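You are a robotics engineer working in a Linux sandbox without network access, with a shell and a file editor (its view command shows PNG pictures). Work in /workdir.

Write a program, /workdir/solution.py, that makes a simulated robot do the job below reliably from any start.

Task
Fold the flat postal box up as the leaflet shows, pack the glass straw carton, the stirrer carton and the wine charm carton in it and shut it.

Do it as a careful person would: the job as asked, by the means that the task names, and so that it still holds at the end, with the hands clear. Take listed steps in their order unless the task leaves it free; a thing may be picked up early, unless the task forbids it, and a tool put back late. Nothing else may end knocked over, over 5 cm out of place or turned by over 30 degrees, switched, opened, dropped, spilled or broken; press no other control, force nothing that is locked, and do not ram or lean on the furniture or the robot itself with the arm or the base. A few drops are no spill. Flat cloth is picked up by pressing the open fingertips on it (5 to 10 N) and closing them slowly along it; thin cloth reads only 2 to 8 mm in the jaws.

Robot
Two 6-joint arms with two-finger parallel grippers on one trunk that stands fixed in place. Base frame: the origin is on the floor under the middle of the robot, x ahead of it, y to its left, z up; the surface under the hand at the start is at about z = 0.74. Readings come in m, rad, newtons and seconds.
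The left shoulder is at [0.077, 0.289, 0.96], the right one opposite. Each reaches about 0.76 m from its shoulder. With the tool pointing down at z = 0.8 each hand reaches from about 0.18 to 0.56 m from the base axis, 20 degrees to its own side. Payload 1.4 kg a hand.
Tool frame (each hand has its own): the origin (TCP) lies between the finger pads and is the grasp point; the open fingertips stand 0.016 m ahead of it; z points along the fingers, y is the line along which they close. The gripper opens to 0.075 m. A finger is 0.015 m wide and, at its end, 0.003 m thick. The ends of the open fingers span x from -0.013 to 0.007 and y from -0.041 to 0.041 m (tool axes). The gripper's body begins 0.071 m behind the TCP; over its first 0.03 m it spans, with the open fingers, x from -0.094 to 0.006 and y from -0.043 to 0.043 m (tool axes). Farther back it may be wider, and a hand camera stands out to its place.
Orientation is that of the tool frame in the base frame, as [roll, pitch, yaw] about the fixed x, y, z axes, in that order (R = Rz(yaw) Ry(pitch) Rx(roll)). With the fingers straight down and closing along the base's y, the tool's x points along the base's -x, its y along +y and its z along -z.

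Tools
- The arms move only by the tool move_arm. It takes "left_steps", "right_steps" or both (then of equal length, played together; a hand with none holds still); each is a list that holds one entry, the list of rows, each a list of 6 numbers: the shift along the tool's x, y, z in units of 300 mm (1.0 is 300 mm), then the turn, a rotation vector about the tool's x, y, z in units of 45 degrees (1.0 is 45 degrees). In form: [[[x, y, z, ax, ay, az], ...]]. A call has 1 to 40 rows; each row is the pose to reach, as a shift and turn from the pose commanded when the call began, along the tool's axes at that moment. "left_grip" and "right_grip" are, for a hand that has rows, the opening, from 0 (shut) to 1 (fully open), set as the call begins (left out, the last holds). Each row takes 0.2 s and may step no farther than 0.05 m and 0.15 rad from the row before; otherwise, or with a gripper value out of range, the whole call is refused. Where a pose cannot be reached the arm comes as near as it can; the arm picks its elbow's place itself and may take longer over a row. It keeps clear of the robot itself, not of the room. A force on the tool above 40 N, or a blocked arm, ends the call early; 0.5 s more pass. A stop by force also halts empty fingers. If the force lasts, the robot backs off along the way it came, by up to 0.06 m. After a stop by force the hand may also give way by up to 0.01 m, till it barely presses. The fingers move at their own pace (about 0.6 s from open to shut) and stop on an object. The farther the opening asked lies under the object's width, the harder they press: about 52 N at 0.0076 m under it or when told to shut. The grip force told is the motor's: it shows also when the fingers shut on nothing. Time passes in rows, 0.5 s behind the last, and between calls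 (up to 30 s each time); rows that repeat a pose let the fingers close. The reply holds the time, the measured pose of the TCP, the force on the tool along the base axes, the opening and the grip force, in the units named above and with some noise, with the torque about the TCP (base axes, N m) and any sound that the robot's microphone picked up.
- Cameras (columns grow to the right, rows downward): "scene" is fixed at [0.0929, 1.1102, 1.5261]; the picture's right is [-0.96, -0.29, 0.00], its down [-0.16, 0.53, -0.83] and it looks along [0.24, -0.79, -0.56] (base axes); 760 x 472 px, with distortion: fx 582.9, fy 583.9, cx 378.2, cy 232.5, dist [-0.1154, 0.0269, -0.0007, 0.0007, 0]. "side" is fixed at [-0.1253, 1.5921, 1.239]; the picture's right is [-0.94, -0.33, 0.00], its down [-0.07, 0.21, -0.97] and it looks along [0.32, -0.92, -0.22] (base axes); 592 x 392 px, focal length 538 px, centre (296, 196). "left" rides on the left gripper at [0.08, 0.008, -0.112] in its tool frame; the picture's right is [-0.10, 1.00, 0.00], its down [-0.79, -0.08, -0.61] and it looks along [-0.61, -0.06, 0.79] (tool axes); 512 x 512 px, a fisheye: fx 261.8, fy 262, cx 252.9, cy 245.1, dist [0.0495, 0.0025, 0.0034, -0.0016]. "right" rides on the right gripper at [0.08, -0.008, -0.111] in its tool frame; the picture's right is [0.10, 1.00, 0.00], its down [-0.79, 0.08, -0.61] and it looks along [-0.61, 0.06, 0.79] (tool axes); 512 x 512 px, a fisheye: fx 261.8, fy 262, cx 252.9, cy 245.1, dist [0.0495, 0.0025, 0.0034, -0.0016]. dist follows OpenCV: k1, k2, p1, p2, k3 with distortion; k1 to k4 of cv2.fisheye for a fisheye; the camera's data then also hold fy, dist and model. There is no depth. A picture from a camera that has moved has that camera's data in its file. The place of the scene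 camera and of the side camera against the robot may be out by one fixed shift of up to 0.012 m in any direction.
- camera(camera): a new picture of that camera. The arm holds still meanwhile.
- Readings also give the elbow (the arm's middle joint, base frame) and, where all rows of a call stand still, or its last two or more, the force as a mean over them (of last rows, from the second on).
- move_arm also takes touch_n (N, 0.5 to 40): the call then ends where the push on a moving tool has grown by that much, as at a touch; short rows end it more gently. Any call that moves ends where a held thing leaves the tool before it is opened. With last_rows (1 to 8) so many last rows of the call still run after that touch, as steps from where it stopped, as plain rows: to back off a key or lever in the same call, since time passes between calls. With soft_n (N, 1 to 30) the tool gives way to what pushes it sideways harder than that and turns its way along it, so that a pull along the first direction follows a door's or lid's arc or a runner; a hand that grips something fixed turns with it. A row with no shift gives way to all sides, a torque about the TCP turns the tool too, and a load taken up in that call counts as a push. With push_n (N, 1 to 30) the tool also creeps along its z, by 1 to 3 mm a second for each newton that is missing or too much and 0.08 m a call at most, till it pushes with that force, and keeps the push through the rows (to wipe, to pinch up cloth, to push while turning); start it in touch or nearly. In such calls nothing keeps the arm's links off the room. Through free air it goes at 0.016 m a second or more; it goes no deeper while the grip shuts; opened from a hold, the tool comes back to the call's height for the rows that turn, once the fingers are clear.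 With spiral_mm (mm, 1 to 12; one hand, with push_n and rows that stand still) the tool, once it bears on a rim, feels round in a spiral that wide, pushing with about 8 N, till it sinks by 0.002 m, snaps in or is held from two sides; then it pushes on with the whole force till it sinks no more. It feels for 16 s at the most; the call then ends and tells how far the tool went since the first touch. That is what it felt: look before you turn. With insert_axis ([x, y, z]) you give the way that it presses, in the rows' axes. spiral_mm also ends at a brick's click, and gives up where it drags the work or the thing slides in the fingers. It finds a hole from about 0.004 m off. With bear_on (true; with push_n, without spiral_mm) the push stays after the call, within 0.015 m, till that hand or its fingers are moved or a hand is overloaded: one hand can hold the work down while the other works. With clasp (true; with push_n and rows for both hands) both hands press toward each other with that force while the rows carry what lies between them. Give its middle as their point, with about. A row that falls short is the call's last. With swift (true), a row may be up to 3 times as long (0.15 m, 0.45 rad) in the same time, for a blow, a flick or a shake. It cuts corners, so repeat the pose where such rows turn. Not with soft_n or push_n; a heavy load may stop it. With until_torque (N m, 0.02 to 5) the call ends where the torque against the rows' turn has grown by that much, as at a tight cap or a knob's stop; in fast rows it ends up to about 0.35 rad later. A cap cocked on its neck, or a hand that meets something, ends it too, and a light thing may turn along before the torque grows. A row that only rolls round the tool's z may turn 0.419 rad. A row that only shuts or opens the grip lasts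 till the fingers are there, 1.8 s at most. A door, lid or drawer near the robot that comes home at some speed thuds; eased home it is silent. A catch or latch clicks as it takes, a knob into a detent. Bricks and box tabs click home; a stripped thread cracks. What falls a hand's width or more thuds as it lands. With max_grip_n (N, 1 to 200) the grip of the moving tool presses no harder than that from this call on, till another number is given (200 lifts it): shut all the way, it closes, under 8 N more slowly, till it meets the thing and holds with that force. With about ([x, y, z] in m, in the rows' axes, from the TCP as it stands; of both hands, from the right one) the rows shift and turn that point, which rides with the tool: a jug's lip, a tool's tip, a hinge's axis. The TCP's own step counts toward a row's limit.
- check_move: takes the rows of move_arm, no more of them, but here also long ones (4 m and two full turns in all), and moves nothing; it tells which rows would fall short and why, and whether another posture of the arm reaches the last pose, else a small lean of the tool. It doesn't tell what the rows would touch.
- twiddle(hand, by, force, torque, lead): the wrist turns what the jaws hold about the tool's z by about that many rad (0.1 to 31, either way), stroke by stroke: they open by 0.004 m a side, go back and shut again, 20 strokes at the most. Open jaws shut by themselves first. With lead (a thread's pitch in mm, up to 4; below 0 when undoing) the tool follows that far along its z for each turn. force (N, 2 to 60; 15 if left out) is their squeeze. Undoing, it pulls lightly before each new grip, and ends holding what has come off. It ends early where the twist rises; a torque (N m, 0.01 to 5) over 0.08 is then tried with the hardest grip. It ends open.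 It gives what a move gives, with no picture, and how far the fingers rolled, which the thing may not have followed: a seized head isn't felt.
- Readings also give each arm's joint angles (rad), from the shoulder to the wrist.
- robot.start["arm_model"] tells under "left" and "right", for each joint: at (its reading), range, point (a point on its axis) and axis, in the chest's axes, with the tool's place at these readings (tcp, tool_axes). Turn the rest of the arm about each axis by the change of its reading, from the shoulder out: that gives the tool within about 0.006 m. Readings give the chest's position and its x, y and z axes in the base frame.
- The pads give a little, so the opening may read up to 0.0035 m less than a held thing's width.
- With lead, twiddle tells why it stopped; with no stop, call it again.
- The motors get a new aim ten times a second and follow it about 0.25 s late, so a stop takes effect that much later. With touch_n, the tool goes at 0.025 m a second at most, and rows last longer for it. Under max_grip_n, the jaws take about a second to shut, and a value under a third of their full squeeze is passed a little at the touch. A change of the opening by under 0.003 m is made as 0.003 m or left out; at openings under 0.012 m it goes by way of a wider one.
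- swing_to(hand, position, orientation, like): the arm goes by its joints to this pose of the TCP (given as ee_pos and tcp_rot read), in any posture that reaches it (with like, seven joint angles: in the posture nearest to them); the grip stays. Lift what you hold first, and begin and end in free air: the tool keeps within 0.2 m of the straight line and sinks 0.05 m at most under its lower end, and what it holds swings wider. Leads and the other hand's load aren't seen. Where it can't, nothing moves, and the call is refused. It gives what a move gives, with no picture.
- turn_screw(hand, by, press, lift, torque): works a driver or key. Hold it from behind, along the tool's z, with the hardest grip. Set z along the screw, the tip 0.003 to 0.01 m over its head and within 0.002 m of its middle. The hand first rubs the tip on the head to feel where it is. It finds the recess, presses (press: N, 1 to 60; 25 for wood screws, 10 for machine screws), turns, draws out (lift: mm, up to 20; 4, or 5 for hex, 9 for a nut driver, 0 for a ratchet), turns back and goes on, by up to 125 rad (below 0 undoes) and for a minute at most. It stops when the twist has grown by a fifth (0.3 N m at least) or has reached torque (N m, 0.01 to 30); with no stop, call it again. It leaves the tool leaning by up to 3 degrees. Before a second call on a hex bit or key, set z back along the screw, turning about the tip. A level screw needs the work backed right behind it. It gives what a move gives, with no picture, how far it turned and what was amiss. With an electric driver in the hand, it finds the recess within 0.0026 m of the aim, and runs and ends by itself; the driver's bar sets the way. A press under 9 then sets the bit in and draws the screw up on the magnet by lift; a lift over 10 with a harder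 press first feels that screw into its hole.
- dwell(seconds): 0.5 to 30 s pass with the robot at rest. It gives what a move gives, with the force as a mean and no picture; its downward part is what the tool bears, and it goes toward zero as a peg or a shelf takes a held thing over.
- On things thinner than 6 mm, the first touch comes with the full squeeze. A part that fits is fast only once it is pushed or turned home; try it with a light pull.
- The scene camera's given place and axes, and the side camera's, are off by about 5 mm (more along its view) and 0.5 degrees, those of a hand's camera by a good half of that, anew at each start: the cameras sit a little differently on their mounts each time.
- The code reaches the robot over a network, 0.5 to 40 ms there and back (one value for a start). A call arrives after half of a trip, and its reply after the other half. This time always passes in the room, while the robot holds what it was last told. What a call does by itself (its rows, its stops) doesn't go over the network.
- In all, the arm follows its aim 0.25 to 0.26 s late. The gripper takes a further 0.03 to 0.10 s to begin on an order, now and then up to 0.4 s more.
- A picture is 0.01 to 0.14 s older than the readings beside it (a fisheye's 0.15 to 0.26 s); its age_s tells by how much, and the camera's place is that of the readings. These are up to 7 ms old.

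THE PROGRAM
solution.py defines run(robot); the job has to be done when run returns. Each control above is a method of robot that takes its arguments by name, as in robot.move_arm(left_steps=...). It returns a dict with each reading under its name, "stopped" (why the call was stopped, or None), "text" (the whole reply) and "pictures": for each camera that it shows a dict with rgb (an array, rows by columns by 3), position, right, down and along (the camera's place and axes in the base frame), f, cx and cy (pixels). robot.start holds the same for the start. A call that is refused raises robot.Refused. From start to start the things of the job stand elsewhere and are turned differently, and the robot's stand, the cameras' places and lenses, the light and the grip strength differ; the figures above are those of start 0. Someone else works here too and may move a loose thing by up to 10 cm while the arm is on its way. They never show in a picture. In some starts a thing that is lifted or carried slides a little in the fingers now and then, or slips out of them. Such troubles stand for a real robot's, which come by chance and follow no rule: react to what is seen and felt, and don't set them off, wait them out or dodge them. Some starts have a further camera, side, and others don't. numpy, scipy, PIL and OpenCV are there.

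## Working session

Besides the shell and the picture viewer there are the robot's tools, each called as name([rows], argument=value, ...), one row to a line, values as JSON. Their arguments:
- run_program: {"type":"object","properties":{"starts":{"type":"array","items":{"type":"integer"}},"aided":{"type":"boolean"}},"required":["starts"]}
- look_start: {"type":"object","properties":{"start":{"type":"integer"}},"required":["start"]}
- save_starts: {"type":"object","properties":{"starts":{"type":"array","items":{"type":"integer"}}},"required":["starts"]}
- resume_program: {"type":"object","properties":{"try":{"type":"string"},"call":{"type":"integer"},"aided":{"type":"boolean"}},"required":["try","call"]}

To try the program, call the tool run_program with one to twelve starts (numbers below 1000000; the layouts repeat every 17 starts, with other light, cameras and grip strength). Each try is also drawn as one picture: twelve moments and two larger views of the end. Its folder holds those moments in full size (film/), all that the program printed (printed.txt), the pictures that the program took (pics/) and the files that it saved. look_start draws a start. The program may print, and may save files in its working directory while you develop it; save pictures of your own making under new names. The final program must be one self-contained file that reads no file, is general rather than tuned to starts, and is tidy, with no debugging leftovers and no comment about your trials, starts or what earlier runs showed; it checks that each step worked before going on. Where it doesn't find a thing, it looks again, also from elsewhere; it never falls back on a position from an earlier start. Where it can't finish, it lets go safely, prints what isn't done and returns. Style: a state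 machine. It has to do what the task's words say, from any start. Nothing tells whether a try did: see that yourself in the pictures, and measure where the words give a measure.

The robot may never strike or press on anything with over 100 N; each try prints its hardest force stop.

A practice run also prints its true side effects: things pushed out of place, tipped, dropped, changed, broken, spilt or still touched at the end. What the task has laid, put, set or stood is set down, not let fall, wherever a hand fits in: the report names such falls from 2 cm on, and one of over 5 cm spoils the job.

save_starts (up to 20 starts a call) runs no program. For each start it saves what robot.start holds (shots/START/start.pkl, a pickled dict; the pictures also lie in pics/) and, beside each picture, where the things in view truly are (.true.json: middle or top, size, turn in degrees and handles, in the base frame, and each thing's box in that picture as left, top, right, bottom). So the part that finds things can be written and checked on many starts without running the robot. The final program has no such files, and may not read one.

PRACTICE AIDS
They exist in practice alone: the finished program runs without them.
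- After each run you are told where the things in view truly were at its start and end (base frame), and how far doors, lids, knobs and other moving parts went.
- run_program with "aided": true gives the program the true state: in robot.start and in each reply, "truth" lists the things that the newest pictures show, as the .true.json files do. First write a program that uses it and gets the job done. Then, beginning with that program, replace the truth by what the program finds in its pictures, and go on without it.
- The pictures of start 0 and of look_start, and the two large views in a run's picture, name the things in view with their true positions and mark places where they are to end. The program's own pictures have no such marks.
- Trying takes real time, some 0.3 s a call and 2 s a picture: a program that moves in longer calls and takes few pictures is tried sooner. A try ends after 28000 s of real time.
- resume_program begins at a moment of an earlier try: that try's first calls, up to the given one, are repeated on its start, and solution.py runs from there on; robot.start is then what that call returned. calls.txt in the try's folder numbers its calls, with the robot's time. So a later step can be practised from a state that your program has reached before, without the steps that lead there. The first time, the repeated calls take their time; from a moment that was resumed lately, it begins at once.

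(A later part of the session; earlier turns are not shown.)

```bash
cd /workdir/src; cat g_steps.py
```

```text
# ======================================================================== the steps

# With the box at these places (x, y, heading), both arms reach its sides, its body, or its lid while that lies flat.
SIDES_HOME, BODY_HOME, LID_HOME = np.array([[0.41, 0.15, 30], [0.41, 0.17, 82], [0.52, 0.135, 160]])
RIM = 0.056


def _finger_skin():
    """Points on the shut fingers, from their tip."""
    points = []
    for z in np.r_[np.linspace(0.0145, -0.005, 20), np.linspace(-0.007, -0.055, 21)]:
        thickness = np.interp(-z, [-0.015, 0, 0.02, 0.04, 0.057], [0.003, 0.0048, 0.01, 0.017, 0.024])
        points += product((0.0065, np.interp(-z, [-0.015, 0.04], [-0.005, -0.05])), (thickness, -thickness), [z])
    return np.array(points) - TIP


FINGER_SKIN = _finger_skin()

# The middle of the free edge by which a panel is folded, its width, and how far aside a hand may take it.
FreeEdge = namedtuple('FreeEdge', 'spot width aside')
FREE_EDGES = {'side_l': FreeEdge((0, 0.1548), 0.0533, 0.05), 'side_r': FreeEdge((0, -0.1548), 0.0533, 0.05),
              'wing_l': FreeEdge((0.218, 0.142), 0.045, 0.018), 'wing_r': FreeEdge((0.218, -0.142), 0.045, 0.018)}


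def home_for(name):
    return SIDES_HOME if name in SIDES else LID_HOME


def rest_after(fold):
    """The angle to which card springs back from a fold that was held for some seconds."""
    return 0.64 * max(fold - 11, 0)


def edge_height(name, angles):
    return apply(panel_pose(name, angles), [*FREE_EDGES[name].spot, 0])[2]


def lean(toward, tilt, roll):
    """Fingers down, then pointing by `tilt` toward an azimuth; `roll` turns the jaws."""
    return about(UP, toward) @ about(Y, -tilt) @ about(UP, roll) @ DOWN


def slope(tilt, side, roll):
    """Fingers down, then pointing by `side` to the left and by `tilt` toward the lid."""
    return about(Y, -tilt) @ about(X, side) @ about(UP, roll) @ DOWN


def lowest_corner(axes):
    """The x of the fingertip's corner that meets a level face first."""
    return 0.001 if abs(axes[2, 0]) < 0.05 else -0.005 if axes[2, 0] > 0 else 0.007


def lying(angles):
    return [name for name, matrix in zip(PANELS, panel_poses(angles)) if matrix[2, 2] > 0.99]


def upright_stops(way, opening, height, angles):
    yield Stop('hover', way.shifted(UP * height), opening, angles)
    yield Stop('near', way.shifted(UP * height / 2), opening, angles)
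    yield Stop('work', way, opening, angles)


# ---- a hand that holds the box down

def hold_stops(way, opening, later, angles):
    yield Stop('above', way.shifted(UP * 0.06), opening, angles)
    yield Stop('hold', way, opening, angles)
    yield Stop('alone', way.shifted(), opening, {**angles, **later})


def floor_holds(spots, force, later, angles):
    """Options to press the shut fingers on flat card, at spots that are given with their merit."""
    leans = [(0, 0, roll) for roll in range(0, 360, 60)] + list(product(range(0, 360, 45), (18, 35), range(0, 360, 90)))
    touch = lying(angles)
    return [Option(merit - tilt / 200, touch,
                   partial(hold_stops, Way([*spot, 0.001], lean(toward, tilt, roll), -UP * force), 0, later))
            for spot, merit in spots for toward, tilt, roll in leans]


def rim_holds(force, later, places=(-0.06, 0, 0.06), azimuths=(-90, -45, 0, 45, 90), tilts=(20, 35, 48)):
    """Options to press the shut fingers on the top of the front wall."""
    return [Option(-tilt / 200 - abs(y) * 3, FRONT_WALL + EARS[:2],
                   partial(hold_stops, Way([-0.0732, y, RIM], lean(toward, tilt, roll), -UP * force), 0, later))
            for y, toward, tilt, roll in product(places, azimuths, tilts, range(0, 360, 45))]


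# ---- raising a flat panel by its edge, between the open jaws of one hand

class JawLift(namedtuple('JawLift', 'name along flip side')):
    """One fingertip presses the blank inside of the crease; the other one grips the panel's edge and rises."""

    def way(self, inside, roll, opening, press=0, lift=0, pull=0):
        crease, outward, _, axis = hinge(self.name, {})
        crease = crease + axis * (([*FREE_EDGES[self.name].spot, 0] - crease) @ axis + self.along)
        across = outward * np.cos(np.radians(roll)) + UP * np.sin(np.radians(roll))
        up = cross(axis, across)
        fingers = about(across, self.side) @ -up
        axes = frame(fingers, cross(across * self.flip, fingers))
        at = np.array([lowest_corner(axes), -self.flip * opening / 2, TIP[2]])
        force = up * lift - UP * press - outward * pull
        return Way(crease - outward * inside + UP * CARD / 2, axes, force, at, cross(across * opening, up * lift))

    def rows(self, inside, rest):
        """The panel's angle, the hand's roll, the opening and the outer finger's lift, as the hand rolls."""
        width, first = FREE_EDGES[self.name].width, np.radians(-2.4)
        height = width * np.sin(np.radians(rest) - first) - inside * np.sin(first)
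        for roll in first + np.radians([0, 2, 4.5, 7, 10, 13.5, 17, 21]):
            slant = np.arcsin(min((height + inside * np.sin(roll)) / width, 0.94))
            angle = np.degrees(roll + slant)
            opening = width * np.cos(slant) + inside * np.cos(roll) + CARD / 2 * np.sin(slant)
            lift = 0.19 / width * min((angle - rest) / 13, 1) * np.cos(slant)
            yield angle, np.degrees(roll), opening, lift * (1 if rest < 2 else np.interp(slant, [0.1, 0.5], [0.7, 0]))

    def inside(self, opening, rest):
        return opening - FREE_EDGES[self.name].width * np.cos(np.radians(rest))

    def stops(self, angles):
        inside = self.inside(0.069, angles[self.name])
        yield Stop('hover', self.way(inside, -2.4, WIDE).shifted(UP * 0.06), WIDE, angles)
        yield Stop('work', self.way(inside, -2.4, WIDE, 24), WIDE, angles)
        yield Stop('work', self.way(inside, 20, 0.06, 24), 0.06, {**angles, self.name: 50})


def edge_lifting(name, angles):
    touch, aside = with_children(name) + lying(angles), FREE_EDGES[name].aside * 0.6
    lifts = [JawLift(name, *rest) for rest in product((0, -aside, aside), (1, -1), (0, -12, 12, -25, 25))]
    options = [Option(-abs(lift.side) / 100 - abs(lift.along) * 6, touch, lift.stops, lift) for lift in lifts]
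    return Step(Choices(options, angles, presses=True), home=home_for(name))


# ---- pushing a panel round with the shut fingers

def against(name, angles, spot, axes, force):
    """The shut fingers touch the outer face of a panel, with their tip behind that spot of the blank."""
    matrix, number, skin = panel_pose(name, angles), NUMBER[name], FINGER_SKIN @ axes.T
    local = skin @ matrix[:3, :3] + [*spot, 0]
    over = ((local >= PANEL_LOW[number]) & (local <= PANEL_HIGH[number]))[:, :2].all(1)
    tip = apply(matrix, [*spot, -local[over, 2].max()])
    tip[2] = max(tip[2], -skin[:, 2].min())
    return Way(tip, axes, matrix[:3, 2] * force)


def behind(name, angles, spot, axes, force, depth=0.014):
    """The shut fingers touch a rising panel from outside, with their tip `depth` below that spot of its edge."""
    _, outward, normal, _ = hinge(name, angles)
    away, skin = hinge(name, {}).outward, FINGER_SKIN @ axes.T
    if outward @ away < 0:
        return against(name, angles, spot - away[:2] * depth, axes, force)
    edge = apply(panel_pose(name, angles), [*spot, 0])
    height = max(edge[2] - depth, 0) - skin[:, 2].min()
    below = edge[2] - height - skin[:, 2]
    offsets = np.where(below >= 0, -below * (outward @ away) / max(outward[2], 0.05) - skin @ away, -1)
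    contact = skin[offsets.argmax()]
    inward = 0 if name == 'lid' else np.interp(outward[2], [0.35, 0.8], [5, 0])
    return Way(edge + away * offsets.max() + UP * (height - edge[2]) + contact, axes,
               normal * force - outward * inward, TIP + contact @ axes)


def push_stops(name, spot, axes, stages, angles):
    """Get behind a panel's free edge and push it through the stages: (phase, angles, force)."""
    rest, away = sum(angles[key] for key in stages[0][1]), hinge(name, {}).outward
    first = behind(name, angles, spot, axes, 0)
    under = (apply(panel_pose(name, angles), [*spot, 0]) - apply(first.tool, TIP)) @ away
    back = away * (under + 0.014) if rest < 90 else -hinge(name, angles).normal * 0.015
    yield Stop('hover', first.shifted(back + UP * 0.05), 0, angles)
    yield Stop('near', first.shifted(back), 0, angles)
    yield Stop('work', first.pushing(first.force * 0.8), 0, angles)
    for phase, stage, force in stages:
        more, state = sum(stage.values()) - rest, {**angles, **stage}
        if more > 5:
            yield Stop(phase, behind(name, state, spot, axes, force * min(more / 14, 1)), 0, state)


def pushing_leans(inward, gap):
    """Axes, with their merit, in which the fingertips get under an edge that stands `gap` above the table."""
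    gap = np.clip(gap, 0.008, 0.016)
    for turn, tilt, roll in product((0, -30, 30, -60, 60), (8, 20, 32, 42), range(0, 360, 45)):
        axes = lean(azimuth(inward) + turn, tilt, roll)
        skin = FINGER_SKIN @ axes.T
        height, reach = skin[:, 2] - skin[:, 2].min(), skin @ inward
        bite = reach[height < gap - 0.005].max() - reach[(height > gap - 0.001) & (height < gap + 0.008)].max()
        if bite > 0.0005:
            yield axes, min(bite, 0.004) * 100 - abs(turn) / 250 - 0.4


def sweeping(name, angles):
    """Fold a side or a wing far over, so that it springs back to a right angle."""
    edge, (_, outward, _, axis) = FREE_EDGES[name], hinge(name, {})
    rising = (20, 30, 42, 55, 68, 82, 96, 110, 124, 136)
    if name in SIDES:
        stages = [('work', {name: angle}, 3.8) for angle in rising] + [('bear', {name: 143}, 11), ('bear', {name: 149}, 20)]
        spots = [((x, outward[1] * y), 3 * y - 1.5 * abs(x)) for x in (-0.11, -0.05, 0, 0.05, 0.11) for y in (-0.04, -0.01, 0.02)]
    else:
        stages = [('work', {name: angle}, 4.5) for angle in rising + (148, 158, 166)]
        spots = [((0.218 + x, -outward[1] * y), -3 * y) for x in (-0.06, -0.03, 0, 0.03) for y in (0, 0.02, 0.045)]
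    options = [Option(merit - 0.1 * abs(k), with_children(name) + ['lid'],
                      partial(push_stops, name, edge.spot + axis[:2] * edge.aside * k, axes, stages))
               for axes, merit in pushing_leans(-outward, edge_height(name, angles)) for k in (0, -1, 1)]
    holds = floor_holds(spots, 16, stages[-1][1], angles)
    return Step(Choices(options, angles), Choices(holds, angles, presses=True), home_for(name))


# ---- rolling the front wall over the ears

# The front wall's angle as it rises, and by how much its top and the inner wall give meanwhile.
FRONT_RISE = [(12, 4, 3), (22, 8, 7), (32, 10, 9), (44, 10, 9), (56, 9, 8), (68, 8, 7), (80, 8, 7), (90, 12, 10)]
# The inner fingertip's place from the front crease, the tool's tilt, the opening, the angles of the
# wall's top and of the inner wall, and the push of the outer finger on the front wall.
FRONT_ROLL = [(0.024, 0.091, 22, 0.066, 28, 12, 0), (0.036, 0.08, 22, 0.066, 47, 12, 0),
              (0.043, 0.068, 22, 0.066, 66, 12, 0), (0.046, 0.056, 22, 0.06, 80, 14, 0),
              (0.0455, 0.046, 17, 0.051, 86, 22, 3), (0.0435, 0.035, 11, 0.047, 88, 36, 7),
              (0.041, 0.023, 5, 0.043, 90, 46, 9), (0.0385, 0.012, 0, 0.04, 90, 52, 9)]


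def roll_stops(y, side, roll, angles):
    def given(name, give):
        return max(angles[name] + give / 2, give)

    stages = [('work', {'front': front, 'top': given('top', top), 'inner': given('inner', inner)}, 3.2)
              for front, top, inner in FRONT_RISE]
    forward = Y * np.sign(slope(26, side, roll)[0, 1])
    for phase, way, _, state in push_stops('inner', np.array([-0.188, y]), slope(26, side, roll), stages, angles):
        opening = np.interp(sum(state[name] for name in FRONT_WALL), [41, 83], [0, 0.066])
        yield Stop(phase, Way(way.point, way.axes, way.force, way.at + forward * opening / 2), opening, state)
    for x, z, tilt, opening, top, inner, push in FRONT_ROLL:
        if top + inner < min(angles['top'] + angles['inner'] + 10, 130):
            continue
        axes, state = slope(tilt, side, roll), {**angles, 'front': 90, 'top': top, 'inner': inner}
        force, torque = hinge('inner', state).normal * 6.5 + X * push, cross(-axes @ forward * opening, X * push)
        way = Way(PANELS['front'].crease + [x, y, z], axes, force, TIP + forward * opening / 2, torque)
        yield Stop('roll', way, opening, state)


def rolling(angles):
    """Push the front wall up with the shut fingers, then roll the inner wall over it between the opened jaws."""
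    touch = FRONT_WALL + EARS[:2] + ('floor',)
    options = [Option(-abs(y) * 6 - abs(side) / 100, touch, partial(roll_stops, y, side, roll))
               for y, side, roll in product((0, -0.025, 0.025), (0, -15, 15, -30, 30), (90, -90))]
    spots = [((x, y), 0.1 - 3 * abs(y) - 3 * x) for x in (0.03, 0.055) for y in (-0.05, -0.025, 0, 0.025, 0.05)]
    holds = floor_holds(spots, 15, {'front': 90, 'top': 45, 'inner': 45}, angles)
    return Step(Choices(options, angles), Choices(holds, angles, presses=True), BODY_HOME)


def clamping(angles):
    """Come down astride the front wall once it is rolled."""
    options = [Option(-abs(y) * 6 - abs(side) / 100, FRONT_WALL + EARS[:2] + ('floor',),
                      partial(upright_stops, Way([-0.073, y, 0.008], slope(0, side, roll)), 0.036, 0.085))
               for y, side, roll in product((0, -0.025, 0.025), (0, -15, 15, -30, 30), (90, -90))]
    return Step(Choices(options, angles), home=BODY_HOME)


def seating(angles):
    """Press the top of the front wall, so that the inner wall's tabs go home in their slots."""
    presses = rim_holds(18, {}, (0, -0.03, 0.03), range(0, 360, 45), (4, 12, 22))
    return Step(Choices(presses, angles, presses=True), home=BODY_HOME)


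# ---- turning a panel that is held by its faces

def pinch(name, angles, spot, slant, flip):
    """The jaws hold a spot of a panel; the fingers point at its crease, turned by `slant` in its plane."""
    _, outward, normal, _ = hinge(name, angles)
    fingers = about(normal, slant) @ -outward
    point = apply(panel_pose(name, angles), [*spot, CARD / 2])
    return Way(point, frame(fingers, cross(normal * flip, fingers)), at=NOTHING)


def pinch_stops(first, turning, last, opening, angles):
    """Take a panel at `first`, turn it through the pairs (way, angles) and let it go at the pair `last`."""
    yield Stop('hover', first.withdrawn(0.045), opening, angles)
    yield Stop('near', first, opening, angles)
    for way, state in turning:
        yield Stop('work', way, CARD, state)
    yield Stop('ease', last[0], 0.024, last[1])
    yield Stop('leave', last[0].withdrawn(0.042), 0.024, last[1])


def bend_stops(name, spot, slant, flip, lag, fold, rest, along, angles):
    """Bend a panel to the angle `fold` and let it go at `rest`; the jaws meet it turned ahead by `lag`."""
    def held(angle, force=NOTHING):
        state = {**angles, **along, name: angle}
        return pinch(name, state, spot, slant, flip).pushing(force), state

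    start, opening = angles[name] + lag, 0.04 if name == 'flap' else 0.032
    first = Way(pinch(name, angles, spot, slant, flip).point, held(start)[0].axes, at=NOTHING)
    first = first.shifted(UP * max(0.002 - gripper_balls(first.tool, opening)[:, 2].min(), 0))
    turning = [held(angle, -UP * (0 if name == 'flap' else 2)) for angle in np.linspace(start, fold, 8)]
    return pinch_stops(first, turning, held(rest), opening, angles)


def ear_grip(name, reach, height, slant, flip):
    """The spot, slant and flip for a pinch that takes an ear from above."""
    along, across = hinge(name, {}).outward[0], hinge(PANELS[name].parent, {}).outward[1]
    return (along * (0.0732 + reach), across * (0.1015 + height)), along * across * (90 + slant), flip


def ear_bending(name, angles):
    """Take an ear from above and turn it about its upright crease, in two goes where the wrist cannot turn so far."""
    side, options = PANELS[name].parent, []
    folds = (161, 115) if angles[name] < 40 else (161,)
    for reach, slant, flip, lag, fold in product((0.044, 0.05), (0, -15, 15, -28, 28, -40, 40), (1, -1), (0, 18), folds):
        grip = ear_grip(name, reach, 0.0475, slant, flip)
        fingers = apply(pinch(name, {side: 90, name: fold}, *grip).tool, FINGER_SKIN + TIP)
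        if np.abs(fingers[fingers[:, 2] < RIM, 1]).max() < 0.0965:
            options.append(Option((fold - 161) / 80 - abs(slant) / 100 - (reach - 0.044) * 10 - lag / 100, (name, side),
                                  partial(bend_stops, name, *grip, lag, fold, rest_after(fold), {side: 90.5})))
    spots = [((x, y), -abs(x) - abs(y)) for x in (-0.165, -0.105, -0.05, 0, 0.05, 0.105, 0.17) for y in (-0.065, 0, 0.065)
             if ('inner' if x < -0.08 else 'lid' if x > 0.08 else 'floor') in lying(angles)]
    holds = floor_holds(spots, 12, {name: 130}, angles)
    return Step(Choices(options, angles), Choices(holds, angles, presses=True), BODY_HOME)


def tip_stops(ear, grip, tilt, angles):
    def held(floor, front, force):
        state = {**angles, 'floor': floor, 'front': front}
        return pinch(ear, state, *grip).pushing(-UP * force), state

    turning = [held(angle, max(angle, angles['front']), min(angle / 4, 4)) for angle in np.linspace(0, tilt, 6)]
    return pinch_stops(turning[0][0], turning, held(0, rest_after(tilt), 0), 0.032, angles)


def front_tipping(angles):
    """Take the box by a front ear and tip it forward, so that the table bends the front wall up."""
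    options = [Option((tilt - 38) / 20 - abs(slant) / 100, (ear, PANELS[ear].parent),
                      partial(tip_stops, ear, ear_grip(ear, 0.036, 0.041, slant, flip), tilt))
               for ear, slant, flip, tilt in product(EARS[:2], (0, -15, 15, -28, 28), (1, -1), (38, 32))]
    return Step(Choices(options, angles), home=BODY_HOME)


def flap_bending(angles):
    options = [Option(-abs(slant) / 200 - lag / 60 - abs(y) * 2, ['flap'],
                      partial(bend_stops, 'flap', (0.305, y), slant, flip, lag, 137, rest_after(137), {}))
               for y, slant, flip, lag in product((0, -0.045, 0.045), (0, -20, 20, -40, 40), (1, -1), (0, 15, 30))]
    return Step(Choices(options, angles), Choices(rim_holds(10, {}), angles, presses=True), BODY_HOME)


def raise_stops(wing, flip, first_slant, last_slant, top, angles):
    across = hinge(wing, {}).outward[1]

    def held(back, lid, slant, push):
        state = {**angles, 'back': back, 'lid': lid}
        _, outward, normal, _ = hinge('back', state)
        way = pinch(wing, state, (0.196, across * 0.128), across * slant, flip)
        return way if push is None else way.pushing(normal * push + outward * 1.5), state

    turning = [held(angles['back'] + (top - angles['back']) * share, max(angles['lid'] * (1 - share), min(50 * share, 7)),
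                    first_slant + (last_slant - first_slant) * share, min(20 * share, 3)) for share in np.linspace(0, 1, 8)]
    last = held(top * 0.62, 0, (first_slant + last_slant) / 2, None)
    return pinch_stops(turning[0][0].shifted(), turning, last, 0.03, angles)


def back_raising(angles):
    """Take the lid loosely by a wing and stand the back wall up."""
    options = [Option((top - 86) / 30 - abs(first - last) / 100, WINGS, partial(raise_stops, wing, flip, first, last, top))
               for wing, flip, top, first, last in product(WINGS, (1, -1), (86, 76), (0, -25), (-10, -25, -40, -55))]
    spots = [((x, y), -3 * abs(y)) for x in (-0.03, 0) for y in (-0.05, 0, 0.05)]
    holds = floor_holds(spots, 12, {'back': 86, 'lid': 7}, angles)
    return Step(Choices(options, angles), Choices(holds, angles, presses=True), BODY_HOME)


# ---- sliding the box, packing it and shutting it

def handle_grips(names, angles):
    """The choices for taking the box by one of these sides; one that is still low is bent up in the jaws."""
    options = []
    for name, k, slant, flip, lag in product(names, (0, -1, 1), (0, -22, 22, -40, 40), (1, -1), (0, 15, 25, 35, 45)):
        edge, (_, outward, _, axis), fold = FREE_EDGES[name], hinge(name, {}), angles[name] + lag
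        spot = edge.spot + (axis * edge.aside * 0.7 * k - outward * (0.017 if angles[name] > 45 else 0.009))[:2]
        if lag == 0 or fold < 70:
            stops = partial(bend_stops, name, spot, slant, flip, lag, fold, max(rest_after(fold), angles[name]), {})
            options.append(Option(-abs(slant) / 100 - lag / 60 - abs(k) / 8, [name, 'floor'], stops, name))
    return Choices(options, angles)


def carton_grips(carton):
    """Ways to hold a carton across its width, in its own frame, each with its merit."""
    length = carton.size[0]
    for x, tilt, roll in product((0, -0.2 * length, 0.2 * length), (0, -12, 12, -24, 24, -34, 34), (0, 180)):
        axes = slope(tilt, 0, roll)
        yield Way([x, 0, 0.003], axes, at=np.array([lowest_corner(axes), 0, TIP[2]])), -abs(tilt) / 100 - abs(x) * 15


def picking(carton, scene):
    """The choices for taking a carton where it lies, with the jaws as wide as its neighbours allow."""
    options, others = [], scene.others(carton)
    for way, merit in carton_grips(carton):
        for opening in np.minimum(carton.size[1] + np.array([0.024, 0.014, 0.007]), WIDE):
            balls = gripper_balls(way.within(carton.pose).tool, opening)
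            if all((other.gaps(balls) - GRIPPER[:, 3]).min() > 0.003 for other in others):
                stops = partial(upright_stops, way.within(inverse(scene.box) @ carton.pose), opening, 0.08)
                options.append(Option(merit + 20 * (opening - carton.size[1]), (THINGS, 'floor'), stops, (way, opening)))
                break
    return Choices(options, scene.angles) if options else None


def placing(hand, carton, grips, height, angles):
    berths = [pose([*carton.slot, height], about(UP, turn)) for turn in (0, 180)]
    options = [Option(merit, ['floor'], partial(upright_stops, grip[0].within(berth), carton.size[1] + 0.004, 0.08), grip)
               for (grip, merit), berth in product(grips, berths)]
    return Step(Choices(options, angles), home=BODY_HOME, hands=[hand])


SHUTTING = ([('work', {'back': back, 'lid': lid}, 2)
             for back, lid in ((44, 5), (55, 7), (66, 9), (78, 11), (87, 15), (88, 26), (88, 36), (88, 44))]
            + [('tuck', {'back': 88, 'lid': 50 + 6 * k}, 2 + 0.8 * k) for k in range(6)]
            + [('alone', {'back': 89, 'lid': 85}, 6), ('alone', {'back': 90, 'lid': 89}, 6)])


def shutting(angles):
    """One hand pushes the lid over; the fingers of the other stand on the front wall and lead the flap in."""
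    options = [Option(merit - abs(y) * 2, ('lid', 'flap'), partial(push_stops, 'lid', np.array([0.262, y]), axes, SHUTTING))
               for axes, merit in pushing_leans(-X, 0.016) for y in (0, -0.03, 0.03)]
    guides = []
    for y, side, roll in product((0, -0.03, 0.03), (0, -15, 15), (90, 270)):
        axes = slope(21, side, roll)
        way = Way([-0.0738, y, 0.0555], axes, -UP * 14, np.array([lowest_corner(axes), -np.sign(axes[0, 1]) * 0.0055, TIP[2]]))
        guides.append(Option(-abs(side) / 100 - abs(y) * 2, FRONT_WALL + EARS[:2] + ('flap',),
                             partial(hold_stops, way, 0.005, {'back': 88, 'lid': 65, 'flap': 105})))
    return Step(Choices(options, angles), Choices(guides, angles, presses=True), BODY_HOME, in_line=12)
```

```bash
cd /workdir/src; cat a_geometry.py b_arm.py c_box.py
```

```text
"""Fold a flat postal box, pack three cartons in it and shut it.

The parts, in their order: geometry, the arms, the model of the box, sight, motion,
the planner, the steps that it chooses among, and the state machine that does the job.
Lengths are in metres and forces in newtons; joints are in radians, other angles in degrees.
"""
import re
from collections import Counter, defaultdict, namedtuple
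from contextlib import suppress
from copy import copy
from functools import cached_property, lru_cache, partial
from itertools import product

import cv2
import numpy as np
from scipy import ndimage
from scipy.spatial.distance import cdist
from scipy.spatial.transform import Rotation
from scipy.stats import siegelslopes

# ======================================================================== geometry

X, Y, UP = np.eye(3)
NOTHING = np.zeros(3)
TABLE = 0.74


class Trouble(Exception):
    """A step cannot go on as it was planned."""


class Hopeless(Trouble):
    """A step has been tried as often as makes sense."""


def norm(vectors):
    return np.sqrt(np.square(vectors).sum(-1))


def dot(a, b):
    return (a * b).sum(-1)


def unit(vectors):
    return vectors / norm(vectors)[..., None]


def cross(a, b):
    a, b = np.asarray(a), np.asarray(b)
    return a[..., [1, 2, 0]] * b[..., [2, 0, 1]] - a[..., [2, 0, 1]] * b[..., [1, 2, 0]]


def rotation(vector):
    return cv2.Rodrigues(np.array(vector, float))[0]


def rotation_vector(axes):
    return cv2.Rodrigues(np.array(axes))[0].ravel()


def about(axis, degrees):
    return rotation(axis * np.radians(degrees))


def spin(axis, radians):
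    """Rotations about the coordinate axis with that number, for an array of angles."""
    i, j = (axis + 1) % 3, (axis + 2) % 3
    axes = np.zeros(np.shape(radians) + (3, 3))
    axes[..., axis, axis] = 1
    axes[..., i, i] = axes[..., j, j] = np.cos(radians)
    axes[..., j, i] = np.sin(radians)
    axes[..., i, j] = -axes[..., j, i]
    return axes


def pose(point, axes=np.eye(3)):
    matrix = np.zeros(np.shape(point)[:-1] + (4, 4))
    matrix[..., :3, :3], matrix[..., :3, 3], matrix[..., 3, 3] = axes, point, 1
    return matrix


def nudge(change):
    """The pose that is given as a shift and a rotation vector."""
    return pose(change[:3], rotation(change[3:]))


def inverse(matrix):
    return np.linalg.inv(matrix)


def apply(matrix, points):
    """Carry one point or a list of points by a pose, or by each of an array of poses."""
    points = np.asarray(points, float)
    origin = matrix[..., :3, 3] if points.ndim == 1 else matrix[..., None, :3, 3]
    return points @ matrix[..., :3, :3].swapaxes(-1, -2) + origin


def frame(z, x):
    z = unit(z)
    x = unit(x - z * (x @ z))
    return np.column_stack([x, cross(z, x), z])


def on_table(place):
    """The pose of what lies on the table at (x, y, heading)."""
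    place = np.asarray(place, float)
    return pose(place * [1, 1, 0] + UP * TABLE, spin(2, np.radians(place[..., 2])))


def azimuth(direction):
    return np.degrees(np.arctan2(direction[1], direction[0]))


def wrap(degrees):
    return (degrees + 180) % 360 - 180


def place_of(matrix):
    return np.array([matrix[0, 3], matrix[1, 3], azimuth(matrix[:3, 0])])


def effort(start, goals):
    """How far the outer parts of the box have to go between places."""
    return np.hypot(norm((goals - start)[..., :2]), np.radians(wrap((goals - start)[..., 2])) * 0.2)


# ======================================================================== the arms

SIDE = {'left': 1, 'right': -1}
OTHER = {'left': 'right', 'right': 'left'}
SHOULDER = {hand: np.array([0.06, 0.3 * side, 0.96]) for hand, side in SIDE.items()}
LIMITS = np.array([[-2.58, -1.535, 0.035, -1.535, 0.035, -2.059],
                   [3.01, 2.059, 3.054, 1.535, 3.106, 2.059]])
UPPER_ARM, FOREARM, WRIST = 0.264, np.array([0.245, 0, 0.06]), 0.074
FLANGE, TOOL = about(Y, 90), np.array([0.044, 0, 0.1663])
TIP = np.array([0, 0, 0.015])
WIDE = 0.075
DOWN = frame(-UP, -X)

STIFFNESS = np.array([80, 80, 80, 11, 10.5, 10])            # N m per rad that the command is ahead
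DRAG = np.array([4.5, 12.5, 9, 8, 8.5, 6]) * 1e-3           # rad by which friction keeps a joint behind
FLEX = np.array([1.5, 0.7, 0.7, 4.3, 2.8, 3]) * 1e-3        # rad per N m that the readings do not show
PLAY = np.array([3.3, 0.6, 0, 0.2, 1.1, 0.4]) * 1e-3        # rad of backlash
MASSES = np.array([1.3, 0.9, 0.45, 0.35, 0.65])

# An arm's faults: the zeros of its joints, then shift and turn of its shoulder and of its camera's mount.
USUAL_FAULTS = np.r_[np.zeros(8), -0.002, -0.002, -0.015, np.zeros(7)]
FAULT_SPREAD = np.r_[8, 14, 10, 33, 26, 30, 9, 3, 3, 4, 5, 2, 3, 2, 3, 5, 5, 5] * 1e-3

Links = namedtuple('Links', 'shoulder elbow wrist centre wrist_axes tool')


def limit_margin(joints):
    return np.minimum(joints - LIMITS[0], LIMITS[1] - joints).min(-1)


def solve_arm(hand, tool):
    """The joints for tool poses, and how far these are from a limit (below 0: out of reach)."""
    side, axes = SIDE[hand], tool[..., :3, :3]
    centre = tool[..., :3, 3] - axes @ TOOL - SHOULDER[hand]
    swing = np.arctan2(centre[..., 1], centre[..., 0])
    local = spin(2, -swing) @ axes @ FLANGE.T
    pitch = (np.arctan2(-local[..., 2, 0], local[..., 0, 0]) + np.pi / 2) % (2 * np.pi) - np.pi / 2
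    yaw = np.arcsin(np.clip(local[..., 1, 0], -1, 1))
    roll = np.arctan2(-local[..., 1, 2], local[..., 1, 1])
    out = norm(centre[..., :2]) - 0.02 - WRIST * np.cos(pitch)
    up = centre[..., 2] + WRIST * np.sin(pitch)
    span, forearm = np.hypot(out, up), norm(FOREARM)
    bend = np.arccos(np.clip((span ** 2 - UPPER_ARM ** 2 - forearm ** 2) / (2 * UPPER_ARM * forearm), -1, 1))
    lift = np.arctan2(out, up) - np.arctan2(forearm * np.sin(bend), UPPER_ARM + forearm * np.cos(bend))
    elbow = bend + np.arctan2(FOREARM[2], FOREARM[0])
    joints = np.stack([-side * swing, lift, elbow, pitch - lift - elbow + np.pi / 2,
                       np.pi / 2 + side * yaw, -side * roll], -1)
    return joints, np.minimum(limit_margin(joints), (UPPER_ARM + forearm - 0.009 - span) * 10)


def links_at(hand, joints):
    side = SIDE[hand]
    swing, lift, elbow, pitch, yaw, roll = np.moveaxis(joints, -1, 0)
    base = spin(2, -side * swing)
    forearm = base @ spin(1, lift + elbow - np.pi / 2)
    wrist_axes = forearm @ spin(1, pitch)
    axes = wrist_axes @ spin(2, side * (yaw - np.pi / 2)) @ spin(0, -side * roll) @ FLANGE
    shoulder = SHOULDER[hand] + base[..., 0] * 0.02
    elbow = shoulder + (base @ spin(1, lift))[..., 2] * UPPER_ARM
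    wrist = elbow + forearm @ FOREARM
    centre = wrist + wrist_axes[..., 0] * WRIST
    return Links(shoulder, elbow, wrist, centre, wrist_axes, pose(centre + axes @ TOOL, axes))


def joint_lines(hand, links):
    """The axes of the six joints, and a point on each."""
    side, level = SIDE[hand], links.wrist_axes[..., 1]
    axes = -side * UP, level, level, level, side * links.wrist_axes[..., 2], -side * links.tool[..., :3, 2]
    points = SHOULDER[hand], links.shoulder, links.elbow, links.wrist, links.centre, links.centre
    return np.stack(np.broadcast_arrays(*axes), -2), np.stack(np.broadcast_arrays(*points), -2)


def jacobian(hand, joints):
    """One row for each joint: the shift and the turn that it gives the tool."""
    links = links_at(hand, joints)
    axes, points = joint_lines(hand, links)
    return np.concatenate([cross(axes, links.tool[..., None, :3, 3] - points), axes], -1)


def weight_torques(hand, joints):
    links = links_at(hand, joints)
    axes, points = joint_lines(hand, links)
    middles = np.vstack([(points[1:4] + points[2:5]) / 2, links.centre + links.tool[:3, 2] * 0.02,
                         apply(links.tool, [-0.038, 0, -0.09])])
    levers = np.array([MASSES[j:] @ (middles[j:] - points[j + 1]) for j in range(5)])
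    return np.r_[0, (cross(levers, -9.81 * UP) * axes[1:]).sum(1)]


def shoulder_fault(hand, faults):
    turn = rotation(faults[9:12])
    return pose(SHOULDER[hand] + faults[6:9] - turn @ SHOULDER[hand], turn)


def true_tool(hand, faults, joints):
    return shoulder_fault(hand, faults) @ links_at(hand, joints + faults[:6]).tool


def _gripper_balls():
    """Rows of x, y, z, radius, and the side to which the ball goes as the jaws open."""
    balls = []
    for z, thickness, belly, count in ((0.013, 0.003, -0.005, 2), (0, 0.005, -0.016, 2), (-0.018, 0.009, -0.031, 3),
                                       (-0.038, 0.016, -0.048, 4), (-0.056, 0.024, -0.05, 3)):
        radius = thickness / 2
        balls += [(x, side * radius, z, radius, side)
                  for x in np.linspace(belly + radius, 0.007 - radius, count) for side in (1, -1)]
    balls += [(x, y, -0.085, 0.019, 0) for x in (-0.078, -0.044, -0.01) for y in (-0.028, 0, 0.028)]
    balls += [(-0.044, 0, -0.12, 0.033, 0), (-0.044, 0, -0.16, 0.036, 0), (0.01, 0, -0.122, 0.012, 0),
              (0.04, 0, -0.122, 0.012, 0), (0.085, 0, -0.118, 0.024, 0)]
    return np.array(balls)


# For keeping clear, an arm is a set of balls: first the fingers, then the rest of the gripper, then the links.
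GRIPPER = _gripper_balls()
FINGERS = np.count_nonzero(GRIPPER[:, 4])
RADII = np.r_[GRIPPER[:, 3], 0.035, 0.036, 0.04, [0.036] * 5, [0.045] * 4]
BULK = np.r_[0:FINGERS:3, FINGERS:len(RADII)]


def gripper_balls(tool, opening):
    return apply(tool, GRIPPER[:, :3] + np.multiply.outer(opening / 2, GRIPPER[:, 4:] * Y))


def arm_balls(hand, joints, opening):
    shoulder, elbow, wrist, centre, wrist_axes, tool = links_at(hand, joints)
    knee = elbow + 0.03 * unit(elbow - (shoulder + wrist) / 2)
    balls = [centre + wrist_axes[..., 2] * 0.05, (wrist + centre) / 2 + wrist_axes[..., 2] * 0.03, wrist]
    balls += [wrist + (knee - wrist) * share for share in np.linspace(0.15, 0.95, 5)]
    balls += [elbow + (shoulder - elbow) * share for share in np.linspace(0, 0.6, 4)]
    return np.concatenate([gripper_balls(tool, opening), np.stack(balls, -2)], -2)


def apart(arms, others):
    """The gap between each arm of `arms` (..., balls, 3) and the nearest of all the `others`."""
    balls, others = arms[..., BULK, :], others[..., BULK, :].reshape(-1, 3)
    gaps = cdist(balls.reshape(-1, 3), others) - np.resize(RADII[BULK], len(others))
    return (gaps.min(1).reshape(balls.shape[:-1]) - RADII[BULK]).min(-1)


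class Way:
    """The tool's point `at` stands at `point`, with the tool's `axes`, and pushes with `force` and `torque`."""

    def __init__(self, point, axes, force=NOTHING, at=TIP, torque=NOTHING):
        self.point, self.axes, self.force, self.at, self.torque = np.array(point, float), axes, force, at, torque

    @property
    def tool(self):
        return pose(self.point - self.axes @ self.at, self.axes)

    @property
    def wrench(self):
        return np.concatenate([self.force, cross(self.axes @ self.at, self.force) + self.torque])

    def within(self, matrix):
        axes = matrix[:3, :3]
        return Way(apply(matrix, self.point), axes @ self.axes, axes @ self.force, self.at, axes @ self.torque)

    def shifted(self, shift=NOTHING):
        """This way, shifted and without its push."""
        return Way(self.point + shift, self.axes, at=self.at)

    def pushing(self, force):
        return Way(self.point, self.axes, force, self.at)

    def adjusted(self, shift, force=NOTHING):
        return Way(self.point + shift, self.axes, self.force + force, self.at, self.torque)

    def withdrawn(self, distance):
        return self.shifted(-self.axes[:, 2] * distance)

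    def toward(self, goal, share):
        point = apply(self.tool, goal.at)
        torque = self.torque + cross(self.point - point, self.force)
        axes = rotation(rotation_vector(goal.axes @ self.axes.T) * share) @ self.axes
        return Way(point + (goal.point - point) * share, axes, self.force + (goal.force - self.force) * share,
                   goal.at, torque + (goal.torque - torque) * share)

    def steps_to(self, goal, step, turn):
        """Ways up to the goal, of which none is far from the last or pushes much harder."""
        ramp = 1 if norm(self.force) < 1.5 and norm(goal.force) < 4.5 else 2.5
        count = max(1, norm(goal.point - apply(self.tool, goal.at)) / step, norm(goal.force - self.force) / ramp,
                    norm(goal.tool[:3, 3] - self.tool[:3, 3]) / 0.03,
                    norm(rotation_vector(goal.axes @ self.axes.T)) / turn)
        count = int(np.ceil(count - 1e-6))
        return [self.toward(goal, (k + 1) / count) for k in range(count)]


def way_of(tool):
    return Way(apply(tool, TIP), tool[:3, :3])


class Arm:
    """Where an arm truly is, and what has to be commanded to bring it somewhere."""

    def __init__(self, hand, reply):
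        self.hand, self.faults = hand, USUAL_FAULTS.copy()
        self.sense, self.grip = np.zeros(6), WIDE
        self.read(reply)
        self.forget_aim()

    def read(self, reply):
        axes = Rotation.from_euler('xyz', reply[self.hand + '_tcp_rot']).as_matrix()
        self.reading = pose(reply[self.hand + '_ee_pos'], axes)
        self.joints = solve_arm(self.hand, self.reading)[0]
        self.opening = reply[self.hand + '_opening']

    def forget_aim(self):
        """Take the readings for the command, as the robot does after a stop."""
        self.command, self.aimed, self.torques, self.adrift = self.reading, self.joints, np.zeros(6), True
        self.way = way_of(self.tool)

    @property
    def bent_joints(self):
        return self.joints + FLEX * (weight_torques(self.hand, self.joints) - self.torques) - PLAY * self.sense

    @property
    def tool(self):
        return true_tool(self.hand, self.faults, self.bent_joints)

    @property
    def point(self):
        """Where the point of the tool that is being steered has got to."""
        return apply(self.tool, self.way.at)

    @property
    def balls(self):
        """The arm as it stands and as it is commanded: the robot keeps the other arm clear of both."""
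        return arm_balls(self.hand, solve_arm(self.hand, np.array([self.way.tool, self.command]))[0], self.opening)

    @property
    def true_balls(self):
        balls = arm_balls(self.hand, self.bent_joints + self.faults[:6], self.opening)
        return apply(shoulder_fault(self.hand, self.faults), balls)

    def camera_correction(self, faults):
        """What carries the hand camera's pose, as it is given, to the true one."""
        return true_tool(self.hand, faults, self.bent_joints) @ nudge(faults[12:]) @ inverse(self.reading)

    def aim(self, way, sense=None):
        """The pose to command for a way; it makes up for the arm's faults, friction and give."""
        joints = solve_arm(self.hand, inverse(shoulder_fault(self.hand, self.faults)) @ way.tool)[0] - self.faults[:6]
        self.torques = jacobian(self.hand, joints) @ way.wrench
        joints = joints - FLEX * (weight_torques(self.hand, joints) - self.torques)
        self.sense = np.clip(self.sense + ((joints - self.aimed) / 0.002 if sense is None else sense), -1, 1)
        self.aimed, self.way = joints, way
        return links_at(self.hand, joints + (DRAG + PLAY) * self.sense + self.torques / STIFFNESS).tool


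# ======================================================================== the box
# The box's frame lies under the middle of its floor: x points to the lid, y to the left side, z up.
# A panel is given as it lies in the flat blank; its angle counts from there, toward the inside.
# The floor's own angle tips the whole box over its front crease.

CARD = 0.003
Panel = namedtuple('Panel', 'parent crease axis outline')
Hinge = namedtuple('Hinge', 'point outward normal axis')


def _panels():
    def mirrored(points):
        return [(x, -y) for x, y in points][::-1]

    def whole(half):
        return half + mirrored(half)

    side = [(-0.0732, 0.1015), (0.0732, 0.1015), (0.0732, 0.1548), (-0.0732, 0.1548)]
    back_ear = [(0.0732, 0.1035), (0.132, 0.1035), (0.132, 0.1425), (0.112, 0.1535), (0.0732, 0.1535)]
    front_ear = [(-x, y) for x, y in back_ear][::-1]
    wing = [(0.134, 0.097), (0.266, 0.097), (0.249, 0.142), (0.187, 0.142), (0.171, 0.135), (0.156, 0.125),
            (0.143, 0.112)]
    inner = [(-0.1363, 0.0985), (-0.188, 0.0975), (-0.188, 0.074), (-0.191, 0.072), (-0.191, 0.042), (-0.188, 0.04)]
    table = {
        'floor': (None, (-0.0766, 0), -Y, whole([(0.0766, 0.1015), (-0.0766, 0.1015)])),
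        'side_l': ('floor', (0, 0.1015), X, side),
        'side_r': ('floor', (0, -0.1015), -X, mirrored(side)),
        'ear_lf': ('side_l', (-0.0732, 0), Y, front_ear),
        'ear_rf': ('side_r', (-0.0732, 0), Y, mirrored(front_ear)),
        'ear_lb': ('side_l', (0.0732, 0), -Y, back_ear),
        'ear_rb': ('side_r', (0.0732, 0), -Y, mirrored(back_ear)),
        'front': ('floor', (-0.0766, 0), Y, whole([(-0.0766, 0.1025), (-0.1296, 0.1025)])),
        'top': ('front', (-0.1296, 0), Y, whole([(-0.1296, 0.0985), (-0.1363, 0.0985)])),
        'inner': ('top', (-0.1363, 0), Y, whole(inner)),
        'back': ('floor', (0.0766, 0), -Y, whole([(0.1297, 0.1015), (0.0766, 0.1015)])),
        'lid': ('back', (0.1297, 0), -Y, whole([(0.273, 0.097), (0.1297, 0.097)])),
        'wing_l': ('lid', (0, 0.097), X, wing),
        'wing_r': ('lid', (0, -0.097), -X, mirrored(wing)),
        'flap': ('lid', (0.273, 0), -Y, whole([(0.318, 0.079), (0.273, 0.091)])),
    }
    return {name: Panel(parent, np.array([*crease, CARD / 2]), axis, np.array(outline))
            for name, (parent, crease, axis, outline) in table.items()}


PANELS = _panels()
NUMBER = {name: number for number, name in enumerate(PANELS)}
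HINGES = list(PANELS)[1:]
SIDES, WINGS = ('side_l', 'side_r'), ('wing_l', 'wing_r')
EARS = ('ear_lf', 'ear_rf', 'ear_lb', 'ear_rb')
FRONT_WALL = ('front', 'top', 'inner')
PANEL_LOW = np.array([[*panel.outline.min(0), 0] for panel in PANELS.values()])
PANEL_HIGH = np.array([[*panel.outline.max(0), CARD] for panel in PANELS.values()])


def panel_poses(angles):
    """For each panel, the pose that carries it from the flat blank to its place in the box's frame."""
    return _panel_poses(tuple(angles.get(name, 0) for name in PANELS))


@lru_cache(4000)
def _panel_poses(angles):
    poses = []
    for panel, angle in zip(PANELS.values(), angles):
        turn, parent = about(panel.axis, angle), poses[NUMBER[panel.parent]] if panel.parent else np.eye(4)
        poses.append(parent @ pose(panel.crease - turn @ panel.crease, turn))
    return np.array(poses)


def panel_pose(name, angles):
    return panel_poses(angles)[NUMBER[name]]


def hinge(name, angles):
    """A point of a panel's crease, the way from there to its free edge, its inner normal and its axis."""
    matrix, panel = panel_pose(name, angles), PANELS[name]
    axis, normal = matrix[:3, :3] @ panel.axis, matrix[:3, 2]
    return Hinge(apply(matrix, panel.crease), cross(normal, axis), normal, axis)


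def with_children(name):
    return [name] + [member for child in HINGES if PANELS[child].parent == name for member in with_children(child)]


def panel_gaps(points, poses):
    """How far points (..., n, 3) are from each of the panels at poses (..., panels, 4, 4): (..., panels, n)."""
    local = (points[..., None, :, :] - poses[..., None, :3, 3]) @ poses[..., :3, :3]
    beyond = np.maximum(PANEL_LOW[:, None] - local, local - PANEL_HIGH[:, None])
    return norm(np.maximum(beyond, 0)) + np.minimum(beyond.max(-1), 0)


def outline_points(angles):
    """Points round all the panels, in the box's frame."""
    points = []
    for panel, matrix in zip(PANELS.values(), panel_poses(angles)):
        for a, b in zip(panel.outline, np.roll(panel.outline, -1, 0)):
            line = np.linspace(a, b, int(norm(b - a) / 0.04) + 1, endpoint=False)
            points.append(apply(matrix, np.c_[line, np.zeros(len(line))]))
    points = np.vstack(points)
    return points[np.unique(np.round(points / 0.012), axis=0, return_index=True)[1]]
```

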